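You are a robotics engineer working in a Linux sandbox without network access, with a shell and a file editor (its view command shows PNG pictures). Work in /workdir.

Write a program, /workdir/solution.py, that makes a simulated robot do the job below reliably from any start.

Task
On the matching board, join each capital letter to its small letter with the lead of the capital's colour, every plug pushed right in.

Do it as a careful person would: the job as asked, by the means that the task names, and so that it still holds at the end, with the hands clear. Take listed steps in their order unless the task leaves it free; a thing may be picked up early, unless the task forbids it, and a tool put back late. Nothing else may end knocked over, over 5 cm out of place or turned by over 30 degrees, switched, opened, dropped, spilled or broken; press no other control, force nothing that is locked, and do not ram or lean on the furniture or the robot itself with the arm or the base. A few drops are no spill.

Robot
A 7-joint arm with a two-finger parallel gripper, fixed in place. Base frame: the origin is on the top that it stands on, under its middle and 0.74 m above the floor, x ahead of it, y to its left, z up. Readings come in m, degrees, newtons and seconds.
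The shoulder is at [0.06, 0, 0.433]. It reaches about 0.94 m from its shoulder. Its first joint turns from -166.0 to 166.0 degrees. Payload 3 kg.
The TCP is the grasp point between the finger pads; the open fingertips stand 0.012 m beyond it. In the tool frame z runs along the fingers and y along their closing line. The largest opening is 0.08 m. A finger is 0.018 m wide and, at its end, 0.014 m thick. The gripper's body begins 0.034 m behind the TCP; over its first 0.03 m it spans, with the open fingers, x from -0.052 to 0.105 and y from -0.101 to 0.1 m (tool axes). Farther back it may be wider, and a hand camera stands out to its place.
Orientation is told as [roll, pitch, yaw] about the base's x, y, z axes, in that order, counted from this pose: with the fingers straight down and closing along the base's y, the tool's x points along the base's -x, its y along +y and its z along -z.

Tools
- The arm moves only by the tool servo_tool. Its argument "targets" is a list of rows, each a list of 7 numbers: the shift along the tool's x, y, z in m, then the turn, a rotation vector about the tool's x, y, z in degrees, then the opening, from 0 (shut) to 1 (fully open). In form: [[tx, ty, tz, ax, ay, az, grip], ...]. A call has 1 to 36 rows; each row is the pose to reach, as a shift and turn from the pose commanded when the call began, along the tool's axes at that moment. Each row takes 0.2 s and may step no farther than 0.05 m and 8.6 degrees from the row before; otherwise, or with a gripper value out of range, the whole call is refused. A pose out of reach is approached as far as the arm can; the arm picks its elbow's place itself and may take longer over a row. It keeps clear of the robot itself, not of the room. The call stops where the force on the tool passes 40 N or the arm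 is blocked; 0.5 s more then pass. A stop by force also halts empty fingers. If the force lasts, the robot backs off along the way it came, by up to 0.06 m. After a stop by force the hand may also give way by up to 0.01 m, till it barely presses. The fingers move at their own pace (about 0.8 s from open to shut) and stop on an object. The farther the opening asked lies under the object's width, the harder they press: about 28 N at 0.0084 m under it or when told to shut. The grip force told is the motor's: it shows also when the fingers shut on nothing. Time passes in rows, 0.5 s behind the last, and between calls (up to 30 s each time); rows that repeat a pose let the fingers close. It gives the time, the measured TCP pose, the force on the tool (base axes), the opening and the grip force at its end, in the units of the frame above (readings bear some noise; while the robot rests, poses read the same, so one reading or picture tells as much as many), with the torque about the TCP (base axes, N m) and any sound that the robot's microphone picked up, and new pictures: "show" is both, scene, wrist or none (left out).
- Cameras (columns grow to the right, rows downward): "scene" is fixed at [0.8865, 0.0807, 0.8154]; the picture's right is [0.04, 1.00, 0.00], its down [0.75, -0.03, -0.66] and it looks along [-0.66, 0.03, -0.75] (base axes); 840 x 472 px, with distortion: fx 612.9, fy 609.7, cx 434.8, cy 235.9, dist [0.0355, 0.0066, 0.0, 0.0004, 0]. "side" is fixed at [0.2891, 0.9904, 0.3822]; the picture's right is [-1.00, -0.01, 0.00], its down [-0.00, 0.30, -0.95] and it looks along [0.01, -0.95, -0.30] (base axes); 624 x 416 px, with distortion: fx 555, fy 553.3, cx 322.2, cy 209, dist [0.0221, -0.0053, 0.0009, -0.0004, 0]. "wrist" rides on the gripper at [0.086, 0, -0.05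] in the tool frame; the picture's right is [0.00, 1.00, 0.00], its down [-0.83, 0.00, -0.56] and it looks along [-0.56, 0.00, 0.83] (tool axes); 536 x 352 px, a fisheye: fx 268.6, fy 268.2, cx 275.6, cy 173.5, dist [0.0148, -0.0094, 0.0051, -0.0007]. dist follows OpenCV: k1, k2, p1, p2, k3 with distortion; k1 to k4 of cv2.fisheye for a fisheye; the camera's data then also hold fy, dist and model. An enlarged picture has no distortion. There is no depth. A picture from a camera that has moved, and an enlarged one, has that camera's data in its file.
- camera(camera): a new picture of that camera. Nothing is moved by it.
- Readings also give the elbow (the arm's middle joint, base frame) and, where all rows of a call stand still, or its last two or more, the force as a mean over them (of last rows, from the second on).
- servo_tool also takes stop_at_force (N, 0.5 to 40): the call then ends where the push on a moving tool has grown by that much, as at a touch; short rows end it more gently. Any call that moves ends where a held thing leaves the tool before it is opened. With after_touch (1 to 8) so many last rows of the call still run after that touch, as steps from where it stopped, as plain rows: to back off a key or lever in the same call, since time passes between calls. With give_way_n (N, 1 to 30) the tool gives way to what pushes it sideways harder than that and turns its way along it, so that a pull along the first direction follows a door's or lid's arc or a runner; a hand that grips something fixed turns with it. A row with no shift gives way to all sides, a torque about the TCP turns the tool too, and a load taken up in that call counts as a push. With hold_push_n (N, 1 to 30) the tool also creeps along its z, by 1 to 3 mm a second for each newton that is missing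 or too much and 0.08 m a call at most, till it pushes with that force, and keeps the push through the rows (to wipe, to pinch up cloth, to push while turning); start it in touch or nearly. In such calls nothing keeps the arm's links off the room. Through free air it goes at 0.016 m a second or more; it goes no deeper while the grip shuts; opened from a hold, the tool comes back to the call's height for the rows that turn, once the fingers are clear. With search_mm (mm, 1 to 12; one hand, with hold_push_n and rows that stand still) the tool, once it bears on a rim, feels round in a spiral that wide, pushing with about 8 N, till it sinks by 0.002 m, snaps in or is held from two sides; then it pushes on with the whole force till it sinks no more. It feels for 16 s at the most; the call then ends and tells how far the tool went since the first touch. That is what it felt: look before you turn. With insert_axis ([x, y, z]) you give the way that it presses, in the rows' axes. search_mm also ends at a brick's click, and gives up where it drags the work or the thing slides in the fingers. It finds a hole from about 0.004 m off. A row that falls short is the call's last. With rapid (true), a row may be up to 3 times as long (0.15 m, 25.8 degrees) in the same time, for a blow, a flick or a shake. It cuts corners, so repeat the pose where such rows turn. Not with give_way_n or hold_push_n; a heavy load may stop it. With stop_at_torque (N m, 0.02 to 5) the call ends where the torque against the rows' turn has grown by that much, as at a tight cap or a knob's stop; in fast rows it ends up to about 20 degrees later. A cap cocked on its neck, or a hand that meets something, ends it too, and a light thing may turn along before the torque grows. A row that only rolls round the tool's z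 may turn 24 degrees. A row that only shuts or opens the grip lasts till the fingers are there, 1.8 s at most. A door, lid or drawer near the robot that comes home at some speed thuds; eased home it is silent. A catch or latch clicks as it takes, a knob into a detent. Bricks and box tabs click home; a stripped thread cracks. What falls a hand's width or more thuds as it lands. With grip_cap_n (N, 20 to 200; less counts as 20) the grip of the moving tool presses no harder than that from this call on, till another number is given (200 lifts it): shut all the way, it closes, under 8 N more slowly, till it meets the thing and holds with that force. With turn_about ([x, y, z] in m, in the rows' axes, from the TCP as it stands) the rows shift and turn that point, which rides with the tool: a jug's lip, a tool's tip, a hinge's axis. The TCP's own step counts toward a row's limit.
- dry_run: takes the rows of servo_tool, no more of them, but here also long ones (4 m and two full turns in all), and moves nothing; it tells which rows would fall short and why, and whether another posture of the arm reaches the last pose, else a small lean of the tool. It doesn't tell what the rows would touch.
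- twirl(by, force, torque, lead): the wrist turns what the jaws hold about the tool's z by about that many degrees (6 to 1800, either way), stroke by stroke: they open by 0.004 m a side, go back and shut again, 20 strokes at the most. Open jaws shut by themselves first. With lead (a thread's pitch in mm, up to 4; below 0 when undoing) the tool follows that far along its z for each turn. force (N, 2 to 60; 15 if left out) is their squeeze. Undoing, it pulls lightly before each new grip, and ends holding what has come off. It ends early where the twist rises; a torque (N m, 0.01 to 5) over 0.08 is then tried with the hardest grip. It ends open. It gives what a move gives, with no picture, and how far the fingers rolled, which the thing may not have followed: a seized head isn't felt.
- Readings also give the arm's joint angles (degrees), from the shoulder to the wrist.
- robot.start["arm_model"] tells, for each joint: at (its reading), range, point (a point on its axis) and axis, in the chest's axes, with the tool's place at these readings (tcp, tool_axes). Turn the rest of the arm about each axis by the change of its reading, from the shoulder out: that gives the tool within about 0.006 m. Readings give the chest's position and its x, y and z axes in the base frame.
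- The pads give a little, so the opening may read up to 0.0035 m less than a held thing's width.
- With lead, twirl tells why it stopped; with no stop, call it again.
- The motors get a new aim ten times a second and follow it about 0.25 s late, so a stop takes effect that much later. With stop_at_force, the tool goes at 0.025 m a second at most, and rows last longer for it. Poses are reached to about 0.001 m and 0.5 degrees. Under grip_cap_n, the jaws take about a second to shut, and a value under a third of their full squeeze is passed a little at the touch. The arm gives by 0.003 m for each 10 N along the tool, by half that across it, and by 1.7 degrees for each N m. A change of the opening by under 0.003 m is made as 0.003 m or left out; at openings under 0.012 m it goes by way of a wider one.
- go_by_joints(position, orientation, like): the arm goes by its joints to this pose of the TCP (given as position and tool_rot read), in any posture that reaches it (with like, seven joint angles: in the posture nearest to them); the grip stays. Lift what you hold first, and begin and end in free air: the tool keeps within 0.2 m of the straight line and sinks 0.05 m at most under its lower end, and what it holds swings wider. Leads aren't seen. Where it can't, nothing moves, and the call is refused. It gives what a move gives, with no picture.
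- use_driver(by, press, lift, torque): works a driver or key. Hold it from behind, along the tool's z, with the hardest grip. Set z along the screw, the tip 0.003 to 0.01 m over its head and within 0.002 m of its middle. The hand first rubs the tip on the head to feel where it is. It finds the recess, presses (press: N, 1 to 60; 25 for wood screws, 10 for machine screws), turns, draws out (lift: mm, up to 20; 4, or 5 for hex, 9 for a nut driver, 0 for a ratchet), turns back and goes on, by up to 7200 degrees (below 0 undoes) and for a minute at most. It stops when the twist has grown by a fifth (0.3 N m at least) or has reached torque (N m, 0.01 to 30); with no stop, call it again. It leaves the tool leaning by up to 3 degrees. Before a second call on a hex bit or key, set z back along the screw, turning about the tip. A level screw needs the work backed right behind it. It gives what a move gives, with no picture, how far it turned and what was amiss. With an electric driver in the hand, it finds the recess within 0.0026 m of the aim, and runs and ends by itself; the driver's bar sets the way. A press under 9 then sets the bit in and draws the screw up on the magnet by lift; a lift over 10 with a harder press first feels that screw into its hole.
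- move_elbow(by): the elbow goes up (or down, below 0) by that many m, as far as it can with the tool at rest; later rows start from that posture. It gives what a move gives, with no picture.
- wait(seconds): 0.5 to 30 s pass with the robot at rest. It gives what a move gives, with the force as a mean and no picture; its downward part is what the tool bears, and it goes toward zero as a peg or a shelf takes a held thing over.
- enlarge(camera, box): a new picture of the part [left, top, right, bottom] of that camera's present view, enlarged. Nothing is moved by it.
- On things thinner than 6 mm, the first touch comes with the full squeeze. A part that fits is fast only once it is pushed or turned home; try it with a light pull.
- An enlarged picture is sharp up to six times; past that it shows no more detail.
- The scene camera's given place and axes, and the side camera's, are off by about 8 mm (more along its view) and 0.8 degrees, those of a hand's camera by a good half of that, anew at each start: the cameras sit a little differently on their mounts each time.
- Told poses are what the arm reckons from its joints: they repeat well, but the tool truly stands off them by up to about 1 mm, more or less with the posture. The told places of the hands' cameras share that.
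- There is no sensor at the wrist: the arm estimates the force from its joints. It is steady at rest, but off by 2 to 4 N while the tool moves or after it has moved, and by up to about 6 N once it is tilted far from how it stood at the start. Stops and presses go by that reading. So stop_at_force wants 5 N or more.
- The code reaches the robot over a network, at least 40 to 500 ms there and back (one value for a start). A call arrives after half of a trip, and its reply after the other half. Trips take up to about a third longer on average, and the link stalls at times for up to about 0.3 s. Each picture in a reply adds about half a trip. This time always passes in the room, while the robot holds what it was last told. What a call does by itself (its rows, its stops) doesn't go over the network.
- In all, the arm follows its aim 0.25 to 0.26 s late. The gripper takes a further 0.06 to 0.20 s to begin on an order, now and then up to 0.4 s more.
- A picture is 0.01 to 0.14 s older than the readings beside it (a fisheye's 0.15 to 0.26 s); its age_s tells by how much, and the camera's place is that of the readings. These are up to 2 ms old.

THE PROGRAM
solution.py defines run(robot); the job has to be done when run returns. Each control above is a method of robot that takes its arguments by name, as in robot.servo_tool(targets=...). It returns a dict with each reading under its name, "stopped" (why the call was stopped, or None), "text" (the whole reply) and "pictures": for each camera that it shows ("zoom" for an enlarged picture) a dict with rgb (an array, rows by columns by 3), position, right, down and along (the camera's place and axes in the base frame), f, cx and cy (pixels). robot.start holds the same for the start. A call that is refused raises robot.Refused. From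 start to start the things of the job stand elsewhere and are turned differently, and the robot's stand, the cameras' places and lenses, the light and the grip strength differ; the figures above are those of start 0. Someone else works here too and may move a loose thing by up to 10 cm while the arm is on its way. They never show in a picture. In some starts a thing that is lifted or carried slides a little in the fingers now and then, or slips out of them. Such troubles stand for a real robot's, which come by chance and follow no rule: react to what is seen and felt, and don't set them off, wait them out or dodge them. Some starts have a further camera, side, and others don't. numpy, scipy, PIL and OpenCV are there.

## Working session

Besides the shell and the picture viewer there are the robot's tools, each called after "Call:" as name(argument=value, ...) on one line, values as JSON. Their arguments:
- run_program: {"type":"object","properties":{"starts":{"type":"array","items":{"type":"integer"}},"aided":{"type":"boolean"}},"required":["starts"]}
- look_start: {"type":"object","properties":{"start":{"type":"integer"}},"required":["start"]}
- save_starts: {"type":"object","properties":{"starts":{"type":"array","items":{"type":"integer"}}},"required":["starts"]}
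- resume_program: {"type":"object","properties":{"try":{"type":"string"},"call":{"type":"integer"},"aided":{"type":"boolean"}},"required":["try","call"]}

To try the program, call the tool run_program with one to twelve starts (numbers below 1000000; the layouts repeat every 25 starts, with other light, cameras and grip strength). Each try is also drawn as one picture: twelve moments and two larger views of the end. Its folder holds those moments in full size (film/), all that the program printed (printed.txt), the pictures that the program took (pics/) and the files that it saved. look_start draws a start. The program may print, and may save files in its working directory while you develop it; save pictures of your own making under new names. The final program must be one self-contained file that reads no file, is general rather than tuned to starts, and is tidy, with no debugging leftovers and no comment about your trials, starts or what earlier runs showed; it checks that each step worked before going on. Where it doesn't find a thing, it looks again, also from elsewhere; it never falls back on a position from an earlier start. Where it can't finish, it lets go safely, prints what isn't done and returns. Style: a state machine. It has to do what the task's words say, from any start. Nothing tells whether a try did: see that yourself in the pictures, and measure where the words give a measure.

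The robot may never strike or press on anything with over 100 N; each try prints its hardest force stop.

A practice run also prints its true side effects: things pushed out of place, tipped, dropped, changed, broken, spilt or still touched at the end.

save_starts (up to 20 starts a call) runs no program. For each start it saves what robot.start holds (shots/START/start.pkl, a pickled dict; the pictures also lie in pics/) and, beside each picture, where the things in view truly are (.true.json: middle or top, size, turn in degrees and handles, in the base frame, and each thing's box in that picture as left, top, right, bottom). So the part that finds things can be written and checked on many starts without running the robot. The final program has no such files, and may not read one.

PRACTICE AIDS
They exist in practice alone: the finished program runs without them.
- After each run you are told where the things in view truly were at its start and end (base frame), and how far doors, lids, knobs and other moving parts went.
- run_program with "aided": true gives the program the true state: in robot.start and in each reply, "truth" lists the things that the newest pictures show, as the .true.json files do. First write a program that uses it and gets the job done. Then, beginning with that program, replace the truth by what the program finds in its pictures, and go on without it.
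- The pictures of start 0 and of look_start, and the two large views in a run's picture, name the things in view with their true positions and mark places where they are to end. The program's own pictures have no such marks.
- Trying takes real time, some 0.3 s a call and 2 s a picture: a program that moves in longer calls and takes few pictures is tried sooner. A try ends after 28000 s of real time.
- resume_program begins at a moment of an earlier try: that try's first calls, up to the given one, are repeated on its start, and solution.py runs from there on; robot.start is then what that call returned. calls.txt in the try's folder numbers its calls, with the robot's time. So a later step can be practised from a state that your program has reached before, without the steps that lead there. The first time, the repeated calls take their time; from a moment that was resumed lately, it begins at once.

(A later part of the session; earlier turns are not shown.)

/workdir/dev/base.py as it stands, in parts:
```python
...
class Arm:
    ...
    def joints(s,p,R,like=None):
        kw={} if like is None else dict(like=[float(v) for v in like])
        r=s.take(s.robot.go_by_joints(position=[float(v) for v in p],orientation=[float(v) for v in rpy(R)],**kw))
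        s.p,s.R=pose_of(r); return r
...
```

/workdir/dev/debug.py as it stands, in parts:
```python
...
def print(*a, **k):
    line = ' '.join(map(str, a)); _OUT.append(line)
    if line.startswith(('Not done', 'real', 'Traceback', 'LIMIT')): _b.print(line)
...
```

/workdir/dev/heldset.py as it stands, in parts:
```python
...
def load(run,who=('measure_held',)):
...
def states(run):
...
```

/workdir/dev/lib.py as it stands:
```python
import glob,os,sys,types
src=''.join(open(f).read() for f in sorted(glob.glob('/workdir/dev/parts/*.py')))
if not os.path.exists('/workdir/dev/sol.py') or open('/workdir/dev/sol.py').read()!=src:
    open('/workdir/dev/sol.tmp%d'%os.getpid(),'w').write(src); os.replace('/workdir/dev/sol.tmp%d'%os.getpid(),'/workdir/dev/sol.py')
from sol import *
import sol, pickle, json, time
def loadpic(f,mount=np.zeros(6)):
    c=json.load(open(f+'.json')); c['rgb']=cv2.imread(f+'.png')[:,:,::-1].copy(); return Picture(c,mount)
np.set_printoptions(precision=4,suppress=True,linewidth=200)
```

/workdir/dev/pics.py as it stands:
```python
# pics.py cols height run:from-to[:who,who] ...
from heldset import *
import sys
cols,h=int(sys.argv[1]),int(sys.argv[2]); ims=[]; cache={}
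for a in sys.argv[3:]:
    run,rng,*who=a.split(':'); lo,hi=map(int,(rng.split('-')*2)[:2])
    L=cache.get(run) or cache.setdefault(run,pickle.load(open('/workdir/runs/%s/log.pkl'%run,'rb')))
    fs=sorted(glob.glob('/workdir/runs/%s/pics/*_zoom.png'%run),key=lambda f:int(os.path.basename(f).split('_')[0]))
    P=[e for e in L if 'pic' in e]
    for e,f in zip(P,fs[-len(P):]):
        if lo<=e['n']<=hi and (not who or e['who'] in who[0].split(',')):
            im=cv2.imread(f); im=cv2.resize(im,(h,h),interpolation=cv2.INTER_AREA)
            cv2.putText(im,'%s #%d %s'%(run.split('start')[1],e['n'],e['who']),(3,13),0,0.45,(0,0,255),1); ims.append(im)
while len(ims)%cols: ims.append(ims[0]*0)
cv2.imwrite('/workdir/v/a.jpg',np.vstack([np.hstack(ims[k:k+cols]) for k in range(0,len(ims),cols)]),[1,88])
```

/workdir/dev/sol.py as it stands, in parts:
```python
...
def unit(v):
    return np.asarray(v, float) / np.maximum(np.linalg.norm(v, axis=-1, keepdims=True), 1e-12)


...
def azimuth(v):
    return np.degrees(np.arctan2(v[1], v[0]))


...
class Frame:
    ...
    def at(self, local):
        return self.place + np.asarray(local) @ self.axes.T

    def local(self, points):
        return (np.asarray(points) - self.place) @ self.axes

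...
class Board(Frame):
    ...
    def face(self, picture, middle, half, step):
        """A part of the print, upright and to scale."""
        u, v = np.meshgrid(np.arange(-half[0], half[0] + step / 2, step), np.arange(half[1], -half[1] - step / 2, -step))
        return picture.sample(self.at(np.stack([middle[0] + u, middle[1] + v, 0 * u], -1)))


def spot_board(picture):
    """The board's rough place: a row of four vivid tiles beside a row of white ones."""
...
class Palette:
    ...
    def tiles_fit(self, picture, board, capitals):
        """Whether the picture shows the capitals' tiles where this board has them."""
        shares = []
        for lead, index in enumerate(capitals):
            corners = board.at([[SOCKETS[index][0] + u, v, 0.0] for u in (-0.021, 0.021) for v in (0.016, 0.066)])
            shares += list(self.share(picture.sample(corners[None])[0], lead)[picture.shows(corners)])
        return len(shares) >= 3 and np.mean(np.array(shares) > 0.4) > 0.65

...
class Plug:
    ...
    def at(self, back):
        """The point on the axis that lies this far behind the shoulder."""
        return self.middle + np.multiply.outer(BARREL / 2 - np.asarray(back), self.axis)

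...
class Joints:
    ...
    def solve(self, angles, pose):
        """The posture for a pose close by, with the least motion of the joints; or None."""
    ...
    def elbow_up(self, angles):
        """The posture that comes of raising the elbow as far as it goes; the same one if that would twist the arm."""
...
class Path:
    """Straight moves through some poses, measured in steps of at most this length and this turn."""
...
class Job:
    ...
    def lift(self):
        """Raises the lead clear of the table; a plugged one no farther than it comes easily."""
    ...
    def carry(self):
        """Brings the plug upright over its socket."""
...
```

View /workdir/v/a.jpg

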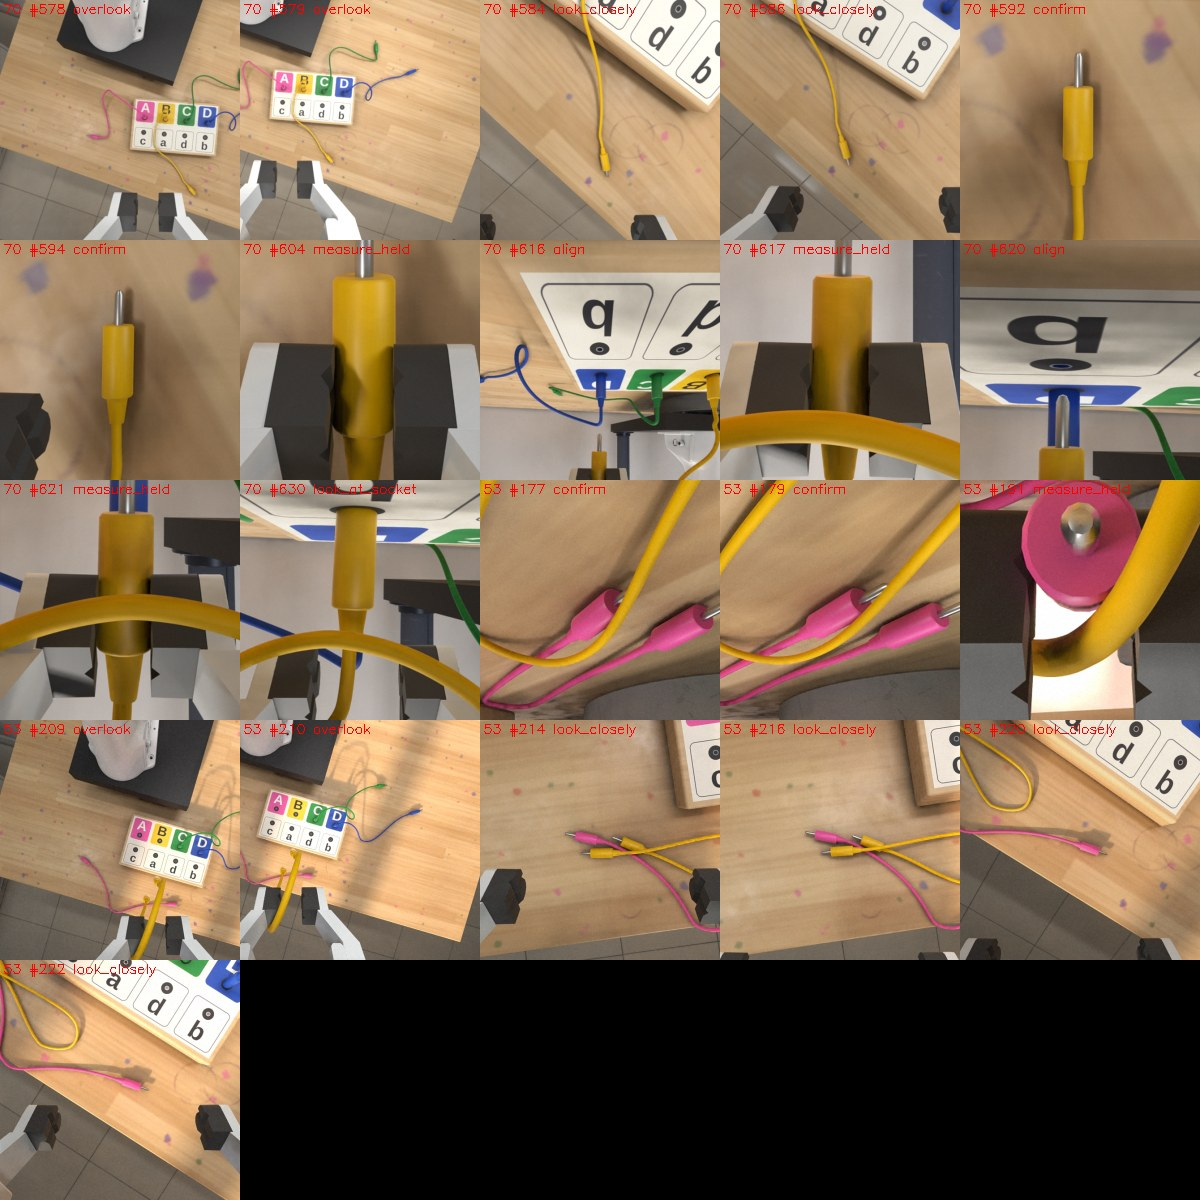

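```bash
cd /workdir/dev; cat > t46.py <<'EOF'
from heldset import *
import sys
def spin(J,q):
    r=np.array([0,0,0,1.0])
    for ax,a in zip(J.axes,q-J.zero):
        p=np.append(ax*np.sin(a/2),np.cos(a/2))
        r=np.append(r[3]*p[:3]+p[3]*r[:3]+np.cross(r[:3],p[:3]),r[3]*p[3]-r[:3]@p[:3])
    return r
first=True
for run in sys.argv[1:]:
    out=[]
    for e,j,rest in states(run):
        J=j.arm.joints
        if first: print(np.degrees([J.low,J.high]).round()); first=False
        if e['state']=='lift': q0=j.arm.angles; n0=e['n']; pl=j.anchor is not None; q1=None
        if e['state'] in('carry','relay') and 'q0' in dir() and q0 is not None and q1 is None: q1=j.arm.angles
        if e['state'] in('align','let_go') and 'q0' in dir() and q0 is not None and q1 is not None:
            ang=lambda q:np.degrees(2*np.arccos(np.clip(spin(J,q0)@spin(J,q),-1,1)))
            if pl: out.append('%s%s#%d %d>%d%s'%('ABCDcadb'[j.socket],'' if e['state']=='align' else 'r',n0,ang(q1),ang(j.arm.angles),'!'*int(max(ang(q1),ang(j.arm.angles))>180)))
            q0=None
    print(run[2:3]+run[9:],*out,sep='  ')
EOF
python3 t46.py $(cd ../runs; ls -d 028_* 029_* | grep -v '60\|72')
```

```text
[[-164.  -99. -164.    6. -164.  -33. -209.]
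 [ 164.   99.  164.  174.  164.  179.  119.]]
852  br#440 0>83  b#484 50>91  a#535 66>109  d#593 0>218!  c#649 83>213!
853  br#454 30>80  br#499 0>270!  a#543 60>106  cr#600 0>37  c#642 103>218!  d#768 0>212!  br#826 0>43  br#870 20>95
854  br#379 0>13  b#419 0>102  a#473 62>111  d#527 0>220!  c#581 0>207!
855  br#447 21>32  ar#486 0>53  br#527 0>112  b#571 53>126  a#630 69>104  d#692 0>221!  c#746 98>218!
856  c#442 0>241!  b#498 0>186!  a#550 0>177  d#601 96>260!
862  a#278 66>99  b#335 99>206!  c#389 1>213!  d#442 1>203!
863  b#525 0>154  ar#581 0>76  ar#622 31>47  d#665 0>238!  c#720 97>238!  ar#777 29>0  ar#816 30>14  ar#857 0>16
866  a#328 69>105  b#377 0>116  c#430 83>217!  d#489 0>223!
867  br#481 22>62  ar#522 0>72  b#559 0>140  ar#609 1>253!  cr#654 1>34  c#693 1>259!  d#826 1>254!
868  a#362 1>96  b#416 0>192!  c#473 1>188!  d#528 0>195!
869  cr#275 32>70  br#314 52>93  cr#357 0>37  cr#399 32>183!  b#440 0>182!  a#493 68>144  d#554 98>248!  cr#610 0>58  c#652 82>270!
874  b#338 58>118  a#392 69>111  d#454 0>232!  c#514 97>225!
953  b#421 321>235!  ar#485 33>28  a#524 71>90  c#580 83>194!  d#640 0>200!
955  b#378 0>122  b#448 0>150  cr#554 0>235!  ar#591 0>110  a#630 68>110  dr#683 0>45  d#734 236>251!
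957  b#328 35>97  a#383 54>98  c#437 1>188!  d#576 1>213!
958  c#270 68>139  b#324 46>138  a#377 0>178  d#440 70>254!
963  b#533 65>112  a#582 0>159  cr#639 44>268!  cr#684 0>14  cr#726 0>214!  c#769 0>119  d#824 0>231!
967  b#424 66>118  a#474 0>138  c#538 259>248!  d#600 1>237!
968  a#379 0>99  b#433 0>171  cr#486 0>67  c#526 0>144  d#577 0>193!
969  cr#380 60>186!  c#431 60>242!  b#492 69>142  a#549 63>159  d#608 287>253!
970  br#524 16>18  br#562 54>69  b#604 281>261!  a#664 0>144  c#734 0>154  dr#792 0>81  dr#834 0>31  d#921 0>196!
973  b#374 96>210!  a#433 70>94  c#509 88>214!  d#568 0>197!
```

```bash
cd /workdir/dev; cat > t47.py <<'EOF'
# winding of the cord about the fingers along planned lift+carry of plugged leads
from heldset import *
import sys
def fake(arm,rec):
    def follow(poses,step=0.04,rest=1,**g):
        p=Path([arm.pose,*poses],0.03,8.0)
        for q in p.at(np.arange(1.0,p.steps+1)):
            a=arm.joints.solve(arm.angles,q)
            if a is None: return False
            arm.angles,arm.pose=a,q; rec.append(q)
        return True
    def up(): arm.angles=arm.joints.elbow_up(arm.angles)
    arm.follow=follow; arm.raise_elbow=up; arm.reply=dict(arm.reply,finger_gap=0.011)
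def wind(rec,anchor):
    d=unit(np.array([p.local(anchor) for p in rec]))
    return np.degrees(np.unwrap(np.arctan2(d[:,1],-d[:,0]))),np.degrees(np.arccos(d[:,2]))
if __name__=='__main__':
  for run in sys.argv[1:]:
    for e,j,rest in states(run):
        if e['state']=='lift' and j.anchor is not None and j.fit:
            rec=[j.arm.pose]; fake(j.arm,rec); j.lift(); k=len(rec); nxt=j.carry()
            phi,th=wind(rec,j.anchor); idx=np.linspace(0,len(rec)-1,11).astype(int)
            print(run[2:3]+run[9:],'ABCDcadb'[j.socket],'%4d'%e['n'],nxt.__name__[:3],' '.join('%4.0f/%-3.0f'%(phi[i],th[i]) for i in idx))
EOF
python3 t47.py 029_start70 029_start53 029_start67 029_start69 029_start57 029_start58 029_start73 028_start56
```

```text
970 b  604 ali  -27/134  -39/109  -95/103 -149/92  -194/81  -247/66  -303/51  -359/41  -319/12  -219/34  -261/57 
970 a  664 ali   60/135   41/115   27/91     6/74   -21/60   -61/44  -109/31  -155/25  -202/22  -269/20  -267/37 
970 c  734 ali  -72/122  -57/108  -41/89   -38/75   -61/66   -87/56  -112/45  -137/34  -140/26   -91/35   -92/56 
970 d  921 ali  -15/146   -9/122   -6/98   -28/80   -59/69   -95/56  -122/45  -146/34  -163/24  -110/17   -91/36 
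953 b  421 ali   21/136  -16/114  -74/113 -130/103 -182/86  -233/66  -291/48  -337/36  -262/21  -223/25  -268/56 
953 a  524 ali  -10/149   -7/127    6/120   -1/98   -13/71   -28/37   -45/14  -196/23  -213/19  -272/20  -268/36 
953 c  580 ali   10/150   -1/119    2/81    36/44    23/44   -10/48   -53/47   -90/42  -137/29  -113/27   -91/55 
953 d  640 ali  -22/147  -13/120   -8/89   -31/82   -68/69   -97/58  -131/45  -152/34  -163/24  -111/18   -92/36 
967 b  424 ali  -27/147  -18/126   -4/110  -15/74   -30/47   -66/31  -131/26  -167/27  -218/28  -265/35  -269/57 
967 a  474 ali   71/122   51/93    35/70    19/55   -10/45   -57/34  -113/28  -158/29  -199/30  -249/22  -257/37 
967 c  538 ali   23/140   -4/121  -59/125 -122/119 -169/105 -214/81  -245/58  -261/35  -183/40  -135/30   -94/56 
967 d  600 ali   12/148    7/115    4/90   -38/84   -78/76  -115/64  -147/49  -171/34  -168/24  -132/18   -92/36 
969 c  431 ali  -30/146  -22/111   -3/51   -12/28   -43/21   -67/18   -84/17  -109/20  -131/23  -111/27   -90/55 
969 b  492 ali  -29/145  -16/122   -7/108  -20/72   -41/34   -95/33  -138/35  -176/34  -209/28  -255/31  -268/56 
969 a  549 ali  -40/147  -20/114  -13/91   -29/57   -71/41  -108/40  -141/38  -175/31  -198/23  -254/17  -270/36 
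969 d  608 ali   27/144  -10/123  -70/124 -120/113 -164/98  -212/76  -253/56  -298/35  -213/20  -150/22   -96/36 
957 b  328 ali   75/110   65/94    54/64    58/40    75/34   108/23   139/22   146/26   112/28    81/42    90/57 
957 a  383 ali   22/137   16/112   16/91     5/61    -8/34   -55/16  -149/20  -191/35  -210/26  -260/24  -253/38 
957 c  437 ali  -33/146  -19/118  -13/94   -33/80   -62/68   -96/54  -121/43  -140/33  -148/26  -101/31   -91/56 
957 d  576 ali  -14/147   -8/122   -5/91   -36/81   -67/71  -104/58  -137/44  -157/33  -164/22  -105/16   -90/36 
958 c  270 ali   -9/148   -3/122    2/99   -14/62   -29/31   -75/28  -104/26  -123/23  -129/20   -82/32   -80/55 
958 b  324 ali  -30/143  -20/121  -15/97   -23/55   -41/31  -101/23  -144/24  -187/27  -221/26  -269/35  -269/56 
958 a  377 ali    8/148    5/123    4/99   -14/82   -47/69   -90/54  -126/43  -164/32  -199/25  -248/21  -263/42 
958 d  440 ali   10/150  -20/125   -8/68    24/28   -12/23   -48/19   -75/17  -103/18  -141/21  -144/19   -91/36 
973 b  374 ali   18/144    0/123    0/90    42/53    44/46    -1/46   -50/43  -104/37  -168/30  -232/27  -268/55 
973 a  433 ali  -26/147  -17/126    5/123   -8/97   -19/69   -37/35   -70/20  -169/16  -219/18  -278/20  -274/37 
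973 c  509 ali   27/147    8/122    4/86    47/42    37/42    -3/46   -46/46   -90/40  -132/30  -112/27   -93/55 
973 d  568 ali  -37/143  -23/118  -15/93   -36/79   -66/68  -101/55  -128/43  -149/33  -162/22  -104/17   -88/36 
856 c  442 ali   15/147    9/124  -54/113  -77/94  -110/80  -145/62  -167/47  -178/27  -153/25  -101/31   -91/55 
856 b  498 ali   74/123   52/101   35/81     3/69   -35/59   -83/46  -124/37  -168/28  -215/23  -265/30  -271/56 
856 a  550 ali    8/149    5/120    3/95   -22/79   -56/66   -91/54  -126/43  -165/32  -199/25  -247/21  -263/42 
856 d  601 ali   30/147    1/122  -25/90   -27/36   -51/25   -79/19  -101/17  -119/18  -148/22  -131/18   -92/37 
```

```bash
cd /workdir/dev; sed -n '/^#4[45][0-9] .*enter/,/^#480 /p' ../runs/029_start73/trace.txt | cut -c1-140; sed -n '/^#6[0-9] .*enter/,/^#79 /p' ../runs/029_start57/trace.txt | cut -c1-140; sed -n '/^#4[45][0-9] .*enter/,/^#543 /p' ../runs/029_start57/trace.txt | grep -v "held\|tip" | cut -c1-140; python3 pics.py 6 200 029_start73:440-475:align,look_at_socket 029_start57:60-75:look_at_socket 029_start57:445-540:align,look_at_socket 029_start67:60-75:look_at_socket
```

```text
#447 t887 enter 
     held True a49.8 grip[-8.8 -0.2  4.1] tilt 0.7 true 1 gap 0.011
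     #452 STOP 10: dF as much as was ask [0.2819, 0.2246, 0.0735] F [-0.4, -1.1, 0.3]
     tip [-0.4 -0.5 -3.8]
#453 t897 push 
     #454 STOP 8: dF as much as was aske [0.2809, 0.225, 0.0644] F [2.5, -1.4, 3.0]
     tip [ -0.2  -0.3 -10.9]
#454 t899 release 
     stands 3.25 a [0.272, 0.226, 0.056]
#457 t904 press 
     #461 STOP 9: dF as much as was aske [0.2723, 0.2263, 0.0866] F [-1.2, -1.8, 6.8]
#461 t911 release 
     stands 2.75 a [0.272, 0.226, 0.055]
#464 t914 press 
     #468 STOP 9: dF as much as was aske heard snap [0.2722, 0.2264, 0.085] F [0.7, -1.0, 3.8]
#468 t921 release 
     stands 1.5 a [0.272, 0.226, 0.054]
#471 t924 leave 
#480 t940 seek green>c
#62 t110 enter 
     held True a47.9 grip[-6.6  0.4  5.5] tilt 0.2 true 1 gap 0.0109
     #67 STOP 12: dF as much as was ask [0.2466, 0.3405, 0.0755] F [0.1, 0.9, 1.5]
     tip [-0.6  0.1 -4.2]
#68 t119 push 
     #69 STOP 8: dF as much as was aske [0.2479, 0.3401, 0.0661] F [1.3, 0.2, -5.9]
     tip [ -0.5  -0.5 -11.9]
#69 t122 release 
     stands 1.5 D [0.239, 0.342, 0.054]
#72 t126 leave 
#79 t140 seek green>C
#453 t847 enter 
#458 t854 push 
     #459 STOP 9: dF as much as was aske [0.2656, 0.1377, 0.0676] F [1.8, 1.2, 5.5]
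#459 t856 release 
     stands 4.0 c [0.257, 0.139, 0.056]
     pinched
#462 t861 pull_out 
#466 t868 sweep 
#473 t883 align 
#478 t890 enter 
#483 t897 push 
     #484 STOP 9: dF as much as was aske [0.2649, 0.1382, 0.0677] F [0.0, 0.5, 4.3]
#484 t900 release 
     stands 2.75 c [0.257, 0.139, 0.056]
#487 t904 press 
     #490 STOP 8: dF as much as was aske [0.2585, 0.1394, 0.0885] F [0.5, -0.3, 4.9]
#490 t910 release 
     stands 2.25 c [0.258, 0.139, 0.055]
#493 t913 press 
     #498 STOP 8: dF as much as was aske [0.2585, 0.1393, 0.088] F [-0.5, 2.1, 6.1]
#498 t920 release 
     stands 2.5 c [0.259, 0.139, 0.055]
#501 t924 press 
     #506 STOP 8: dF as much as was aske [0.258, 0.1399, 0.0877] F [0.6, 3.5, 6.7]
#506 t931 release 
     stands 2.25 c [0.26, 0.139, 0.055]
#509 t934 pull_out 
#515 t946 align 
#520 t953 enter 
#525 t960 push 
     #526 STOP 8: dF as much as was aske [0.2656, 0.1382, 0.0678] F [-0.5, 0.8, 7.4]
#526 t962 release 
     stands 4.25 c [0.26, 0.139, 0.056]
     pinched
#529 t967 press 
     #532 STOP 9: dF as much as was aske heard snap [0.2607, 0.1392, 0.0849] F [-0.3, 0.2, 0.7]
#532 t972 release 
     stands -0.5 c [0.26, 0.139, 0.052]
#535 t975 leave 
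#543 t989 seek blue>d
```

View /workdir/v/a.jpg

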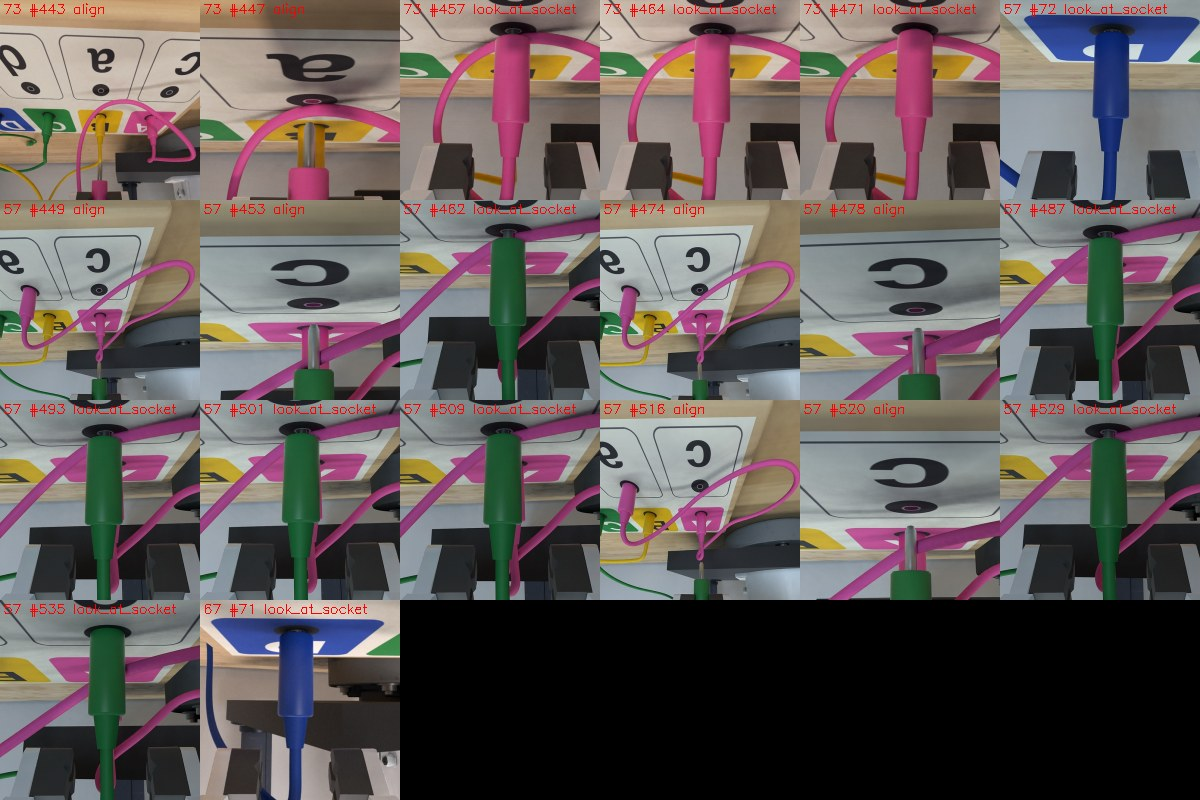

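```bash
cd /workdir/dev; cat > t48.py <<'EOF'
from heldset import *
import sys
ims=[]
for arg in sys.argv[1:]:
    run,a,b=arg.split(':')
    for e in load(run,('overlook','<listcomp>')):
        if int(a)<=e['n']<=int(b) and e['state']=='overlook':
            p=e['picture']; B=Board(*e['board']); job=e['job']; S=spot_board(p)
            T=[t for t in e['truth'] or [] if 'board' in t['name']]
            print(run,e['n'],'model',B.place[:2],'%.0f'%azimuth(B.axes[:,0]),job['palette'].tiles_fit(p,B,job['capitals']),'spot',S and (S.place[:2],round(azimuth(S.axes[:,0])),job['palette'].tiles_fit(p,S,job['capitals'])),T and (T[0].get('centre'),T[0].get('yaw')))
            ims.append(np.ascontiguousarray((S or B).face(p,[0,0],[0.2,0.15],0.001)[:300,:400,::-1].astype(np.uint8)))
cols=3
while len(ims)%cols: ims.append(ims[0]*0)
cv2.imwrite('/workdir/v/a.jpg',np.vstack([np.hstack(ims[k:k+cols]) for k in range(0,len(ims),cols)]),[1,88])
EOF
python3 t48.py 029_start73:647:658 029_start53:726:736
```

```text
029_start73 654 model [0.275  0.2538] 99 False spot (array([0.286, 0.272]), 93, np.False_) ([0.276, 0.259, 0.02], 92.0)
029_start73 655 model [0.275  0.2538] 99 False spot (array([0.286, 0.272]), 93, np.False_) ([0.276, 0.259, 0.02], 92.0)
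029_start73 656 model [0.275  0.2538] 99 False spot (array([0.286, 0.272]), 93, np.False_) ([0.276, 0.259, 0.02], 92.0)
029_start53 734 model [0.2761 0.2018] 99 False spot (array([0.298, 0.2  ]), 90, np.False_) []
029_start53 735 model [0.2761 0.2018] 99 False spot (array([0.294, 0.196]), 90, np.False_) []
029_start53 736 model [0.2761 0.2018] 99 False spot (array([0.298, 0.2  ]), 90, np.False_) []
```

View /workdir/v/a.jpg

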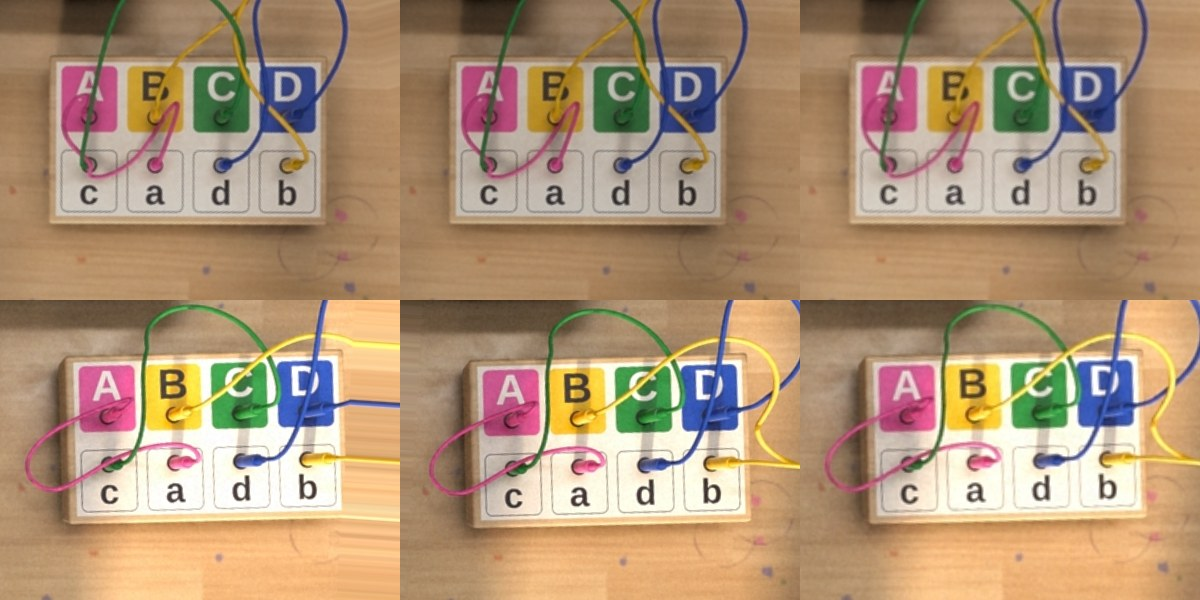

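```bash
cd /workdir/dev; wc -l parts/*.py; cat parts/10_head.py parts/20_picture.py parts/30_board.py
```

```text
   142 parts/10_head.py
    77 parts/20_picture.py
   121 parts/30_board.py
    71 parts/40_print.py
   260 parts/50_plugs.py
    99 parts/55_joints.py
   221 parts/60_arm.py
   392 parts/70_plan.py
   688 parts/80_job.py
  2071 total
"""Join each capital on the matching board to its small letter with the lead of its colour.

A plug that lies on the table is gripped with the hand leaning along it, so that a quarter
turn of the hand stands it upright.  All measuring is done with the hand camera, which is
first calibrated on the board's sockets.  The capitals are plugged first, since the hand
passes low over the small letters' row on its way to them.  See class Job for the states.
"""
from collections import Counter
from dataclasses import dataclass, field, replace
from itertools import product

import cv2
import numpy as np
from scipy import ndimage
from scipy.optimize import least_squares, linear_sum_assignment
from scipy.spatial.transform import Rotation, Slerp

UP = np.array([0.0, 0.0, 1.0])

# The robot.
TOOL_DOWN = np.diag([-1.0, 1.0, -1.0])
SHOULDER = np.array([0.06, 0.0, 0.433])
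WRIST = 0.207               # behind the TCP
LINK_RADIUS = 0.05
WIDEST = 0.08
STAND_MIDDLE, STAND_HALF = np.array([-0.025, 0.044, 0.0]), np.array([0.175, 0.174, 0.10])
TRAVEL_HEIGHT = 0.26

# The board, in its own axes: u along the rows, v toward the capitals, origin on its face.
LETTERS = 'ABCD'
BOARD_MIDDLE = np.array([0.0, 0.002])
BOARD_HALF = np.array([0.14, 0.085])
BOARD_HEIGHT = 0.04
BOARD_GYRATION = 0.087      # the radius that its friction on the table acts at
COLUMNS = np.array([-1.5, -0.5, 0.5, 1.5]) * 0.066
ROW_V = 0.024
SOCKETS = np.array([[u, v, 0.0] for v in (ROW_V, -ROW_V) for u in COLUMNS])
DISC_RADIUS = 0.008
TILE_V = 0.041
TILE_HALF = np.array([0.031, 0.037])

# A plug, measured back from its shoulder (where the pin leaves the barrel).
PIN = 0.014
BARREL = 0.028
RELIEF = 0.010
PLUG_RADIUS = 0.006
FACE_RADIUS = 0.0053        # the barrel's ends are chamfered
PIN_RADIUS = 0.00175
CORD_RADIUS = 0.002
TETHER = 0.245              # from a socket to its lead's free plug, lying with the cord drawn out
TAUT = 0.29                 # from the top of a seated plug to the hand, with the cord nearly straight

# The grasp that can take a plug to its socket.
PICK_LEAN = 50.0            # the most that the hand can lean with its fingers on the table
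GRIP_ANGLE = 54.0           # the best angle between the fingers and a line across the plug
CAPITAL_ANGLE, SMALL_ANGLE = 44.5, 36.0     # the least that leaves the hand room at either row of sockets
PIVOT = 4.5                 # a socket can turn a plug in the fingers by this much
DIRECT = 3.0                # a grasp that costs less takes the plug straight to its socket
GRIP_BACK = 0.0235
CORNER = np.array([0.009, 0.0, 0.012])      # of the fingers, lowest while they hold a plug upright
HOME = 0.002                # a plug that has not snapped in stands out by more than this

HANG_HEIGHT = 0.52          # of the TCP, for a lead to hang clear of the board
HOVER = 0.07                # of the pin over its socket, for the first look
PROBES = (0.0, -0.002, 0.002, -0.0035, 0.001)   # where the hole is felt for, toward the hand
MOST_TRIES = 8              # at one plug


# ----------------------------------------------------------------------------- geometry

def unit(v):
    return np.asarray(v, float) / np.maximum(np.linalg.norm(v, axis=-1, keepdims=True), 1e-12)


def heading(degrees, dip=0.0):
    """The unit vector with this compass angle that points down by dip degrees."""
    a, d = np.radians(degrees), np.radians(dip)
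    return np.array([np.cos(a) * np.cos(d), np.sin(a) * np.cos(d), -np.sin(d)])


def azimuth(v):
    return np.degrees(np.arctan2(v[1], v[0]))


def wrap(degrees):
    return (degrees + 180.0) % 360.0 - 180.0


def turned(rotvec):
    return Rotation.from_rotvec(rotvec).as_matrix()


def level(p, z=0.0):
    return np.array([p[0], p[1], z])


def square(middle, half):
    return middle + half * np.array([[-1, -1, 0], [-1, 1, 0], [1, -1, 0], [1, 1, 0]])


def box_gap(points, middle, half):
    """How far points lie outside an upright box (below 0 inside)."""
    over = np.abs(points - middle) - half
    return np.linalg.norm(np.maximum(over, 0), axis=-1) + np.minimum(over.max(-1), 0)


def segment_gap(points, start, end):
    """How far points lie from a straight piece."""
    way = end - start
    part = np.clip((points - start) @ way / max(way @ way, 1e-12), 0.0, 1.0)
    return np.linalg.norm(points - start - part[..., None] * way, axis=-1)


def stand_gap(points):
    """How far points lie from the robot's base plate and the column on it."""
    return np.minimum(box_gap(points, STAND_MIDDLE, STAND_HALF) - 0.004, segment_gap(points, level(SHOULDER), SHOULDER) - 0.085)


@dataclass
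class Frame:
    place: np.ndarray
    axes: np.ndarray

    def at(self, local):
        return self.place + np.asarray(local) @ self.axes.T

    def local(self, points):
        return (np.asarray(points) - self.place) @ self.axes

    def shifted(self, way):
        return replace(self, place=self.place + way)

    def near(self, other, distance, degrees):
        angle = np.degrees(Rotation.from_matrix(self.axes.T @ other.axes).magnitude())
        return np.linalg.norm(self.place - other.place) < distance and angle < degrees

    def nudged(self, change):
        return replace(self, place=self.place + change[:3], axes=turned(change[3:6]) @ self.axes)


EYE = Frame(np.array([0.086, 0.0, -0.05]), Rotation.from_euler('zy', [90.0, -34.22], degrees=True).as_matrix())


# ----------------------------------------------------------------------------- pictures

class Picture:
    """An enlarged (pinhole) picture; mount is the camera's error on the hand."""

    def __init__(self, data, mount):
        self.rgb = np.asarray(data['rgb'], np.float32)
        self.f, self.centre = data['f'], np.array([data['cx'], data['cy']])
        self.told_place = np.array(data['position'], float)
        axes = np.column_stack([data['right'], data['down'], data['along']])
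        self.told_axes = Rotation.from_matrix(axes).as_matrix()
        self.masks = {}
        self.remount(mount)

    def remount(self, mount):
        self.place = self.told_place + self.told_axes @ mount[:3]
        self.axes = self.told_axes @ turned(mount[3:])

    def project(self, points):
        local = (np.asarray(points) - self.place) @ self.axes
        return self.centre + self.f * local[..., :2] / np.maximum(local[..., 2:], 1e-4)

    def shows(self, points, border=2):
        pixels = self.project(points)
        return np.all((pixels > border) & (pixels < np.array(self.rgb.shape[1::-1]) - 1 - border), -1)

    def ray(self, pixel):
        return unit(self.axes @ np.append((pixel - self.centre) / self.f, 1.0))

    def on_level(self, pixels, z):
        """Where the rays through these pixels come down to the height z."""
        rays = np.column_stack([(pixels - self.centre) / self.f, np.ones(len(pixels))]) @ self.axes.T
        return self.place + rays * ((z - self.place[2]) / np.minimum(rays[:, 2], -1e-3))[:, None]

    def pixel_size(self, point):
        return max((point - self.place) @ self.axes[:, 2], 0.02) / self.f

    def sample(self, points, image=None):
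        """The picture's values at a 2-D array of points in space."""
        return pick(self.rgb if image is None else image, self.project(points))


def pick(image, pixels):
    pixels = pixels.astype(np.float32)
    return cv2.remap(image, pixels[..., 0], pixels[..., 1], cv2.INTER_LINEAR, borderMode=cv2.BORDER_REPLICATE)


class Grid:
    """A level raster in the base frame: rows run along x, columns along y."""

    def __init__(self, low, high, step):
        self.low, self.step = np.array(low[:2], float), step
        self.x, self.y = np.meshgrid(np.arange(low[0], high[0], step), np.arange(low[1], high[1], step),
                                     indexing='ij')

    def points(self, z):
        return np.stack([self.x, self.y, np.full_like(self.x, z)], -1)

    def point(self, row, column, z=0.0):
        return np.array([self.x[row, column], self.y[row, column], z])

    def read(self, image, points, outside=0.0):
        cells = (np.asarray(points)[..., :2].reshape(-1, 2) - self.low) / self.step
        values = ndimage.map_coordinates(image, cells.T, order=1, cval=outside, output=np.float32)
        return values.reshape(np.shape(points)[:-1])


def chroma(rgb):
    """Colour without brightness, as two numbers; dark pixels are drawn toward grey."""
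    r, g, b = np.moveaxis(rgb, -1, 0)
    return np.stack([r - g, (r + g - 2 * b) * 0.577], -1) / (r + g + b + 25.0)[..., None]


def shifted(image, cells):
    return cv2.warpAffine(image, np.float32([[1, 0, -cells[1]], [0, 1, -cells[0]]]), image.shape[1::-1])


# ----------------------------------------------------------------------------- the board

class Board(Frame):
    def socket(self, index):
        return self.at(SOCKETS[index])

    def gap(self, points):
        """How far points lie outside the board's outline, seen from above."""
        return box_gap(self.local(points)[..., :2], BOARD_MIDDLE, BOARD_HALF)

    def face(self, picture, middle, half, step):
        """A part of the print, upright and to scale."""
        u, v = np.meshgrid(np.arange(-half[0], half[0] + step / 2, step), np.arange(half[1], -half[1] - step / 2, -step))
        return picture.sample(self.at(np.stack([middle[0] + u, middle[1] + v, 0 * u], -1)))


def spot_board(picture):
    """The board's rough place: a row of four vivid tiles beside a row of white ones."""
    grid = Grid((0.05, -0.8), (0.75, 0.8), 0.004)
    points = grid.points(BOARD_HEIGHT)
    seen = picture.shows(points)
    rgb = picture.sample(points)
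    colour = chroma(rgb)
    light = rgb.sum(-1)
    warm = seen & (colour[..., 1] > 0.12)
    if warm.sum() < 500:
        return None
    wood = np.median(colour[warm], axis=0)
    along = np.clip(colour @ wood / (wood @ wood), 0.0, 1.15)
    vivid = np.clip(np.linalg.norm(colour - along[..., None] * wood, axis=-1) / 0.1, 0, 1) * seen
    white = np.clip(1.6 - 2 * along, 0, 1) * (1 - vivid) * (light > 0.9 * np.median(light[warm])) * seen
    vivid, white = (cv2.GaussianBlur(m.astype(np.float32), (0, 0), 3.0) for m in (vivid, white))
    best = (0.0, None)
    for yaw in range(0, 360, 3):
        u, v = heading(yaw)[:2] / grid.step, heading(yaw + 90)[:2] / grid.step
        tiles = np.array([shifted(vivid, c * u + 0.04 * v) for c in COLUMNS])
        paper = np.array([shifted(white, c * u - 0.04 * v) for c in COLUMNS])
        score = (tiles.min(0) + tiles.mean(0)) * (paper.min(0) + paper.mean(0)) / 4
        row, column = np.unravel_index(score.argmax(), score.shape)
        if score[row, column] > best[0]:
            best = (score[row, column], Board(grid.point(row, column, BOARD_HEIGHT), turned(np.radians(yaw) * UP)))
    return best[1] if best[0] > 0.12 else None


def find_disc(picture, board, index, reach):
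    """The middle of a socket's dark disc, in the board's axes, or None if it isn't plain to see."""
    middle = SOCKETS[index][:2].copy()
    if not picture.shows(board.socket(index)):
        return None
    step = 0.0004
    value = board.face(picture, middle, [reach + 0.012] * 2, step).max(-1)
    radius = np.hypot(*np.meshgrid(*[np.arange(-29, 30) * step] * 2))
    ring = ((radius > 0.0035) & (radius < 0.0072)).astype(np.float32)
    around = ((radius > 0.009) & (radius < 0.0115)).astype(np.float32)
    match = cv2.matchTemplate(np.log(value + 20), around / around.sum() - ring / ring.sum(), cv2.TM_CCORR)
    row, column = np.unravel_index(match.argmax(), match.shape)
    if match[row, column] < 0.2:
        return None
    middle += np.array([column - (match.shape[1] - 1) / 2, (match.shape[0] - 1) / 2 - row]) * step
    angles = np.radians(np.arange(0, 360, 5))
    spokes = np.column_stack([np.cos(angles), np.sin(angles)])
    radii = np.arange(-0.003, 0.00301, 0.0001) + DISC_RADIUS
    for _ in range(2):
        flat = middle + spokes[:, None] * radii[:, None]
        points = board.at(np.concatenate([flat, 0 * flat[..., :1]], -1))
        profile = picture.sample(points).max(-1)
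        dark, light = np.median(profile[:, :12], axis=1), np.median(profile[:, -12:], axis=1)
        share = np.clip((profile - dark[:, None]) / np.maximum(light - dark, 1)[:, None], 0, 1)
        edge = radii[-1] + 0.00005 - share.sum(1) * 0.0001
        usable = (light > 1.3 * dark + 5) & (dark < 1.3 * np.percentile(dark, 30) + 10) & picture.shows(points).all(1)
        terms = np.column_stack([spokes, np.ones(len(spokes))])
        good = usable
        for limit in (0.0012, 0.0006, 0.0004, 0.0003):
            if good.sum() < 0.55 * len(spokes):
                return None
            circle = np.linalg.lstsq(terms[good], edge[good], rcond=None)[0]
            good = usable & (np.abs(terms @ circle - edge) < limit)
        middle += circle[:2]
    return np.append(middle, 0.0) if abs(circle[2] - DISC_RADIUS) < 0.001 else None


def sight_sockets(picture, board, indices, reach):
    """(picture, socket, pixel) for each of these sockets that the picture shows."""
    found = [(i, find_disc(picture, board, i, reach)) for i in indices]
    return [(picture, i, picture.project(board.at(disc))) for i, disc in found if disc is not None]


def sighting_errors(sightings, board):
    """How far, in mm across the view, the sockets are seen from where this board has them."""
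    return np.array([(picture.project(board.socket(i)) - pixel) * picture.pixel_size(board.socket(i)) * 1000
                     for picture, i, pixel in sightings])


def fit_board(sightings, board, slack=0.01):
    """The board's pose that fits the sightings best; it may move by about slack."""
    def errors(change):
        moved = board.nudged(change)
        tipped = moved.axes[:2, 2] / 0.01
        lifted = (moved.place[2] - BOARD_HEIGHT) / 0.002
        return np.concatenate([sighting_errors(sightings, moved).ravel() / 0.1, tipped, [lifted],
                               change[:2] / slack, [change[5] * 0.1 / slack]])

    return board.nudged(least_squares(errors, np.zeros(6), loss='soft_l1', f_scale=2.0, x_scale=0.001).x)


def calibrate(sightings, board):
    """The hand camera's error on its mount, and the board's pose, from views on all sides."""
    pictures = {picture for picture, _, _ in sightings}

    def errors(x):
        for picture in pictures:
            picture.remount(x[6:])
        moved = board.nudged(x[:6])
        return np.concatenate([sighting_errors(sightings, moved).ravel() / 0.3, x[6:9] / 0.006, x[9:] / 0.012,
                               [(moved.place[2] - BOARD_HEIGHT) / 0.002]])

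    x = least_squares(errors, np.zeros(12), loss='soft_l1', f_scale=2.0, x_scale=0.001).x
    errors(x)
    return x[6:], board.nudged(x[:6])
```

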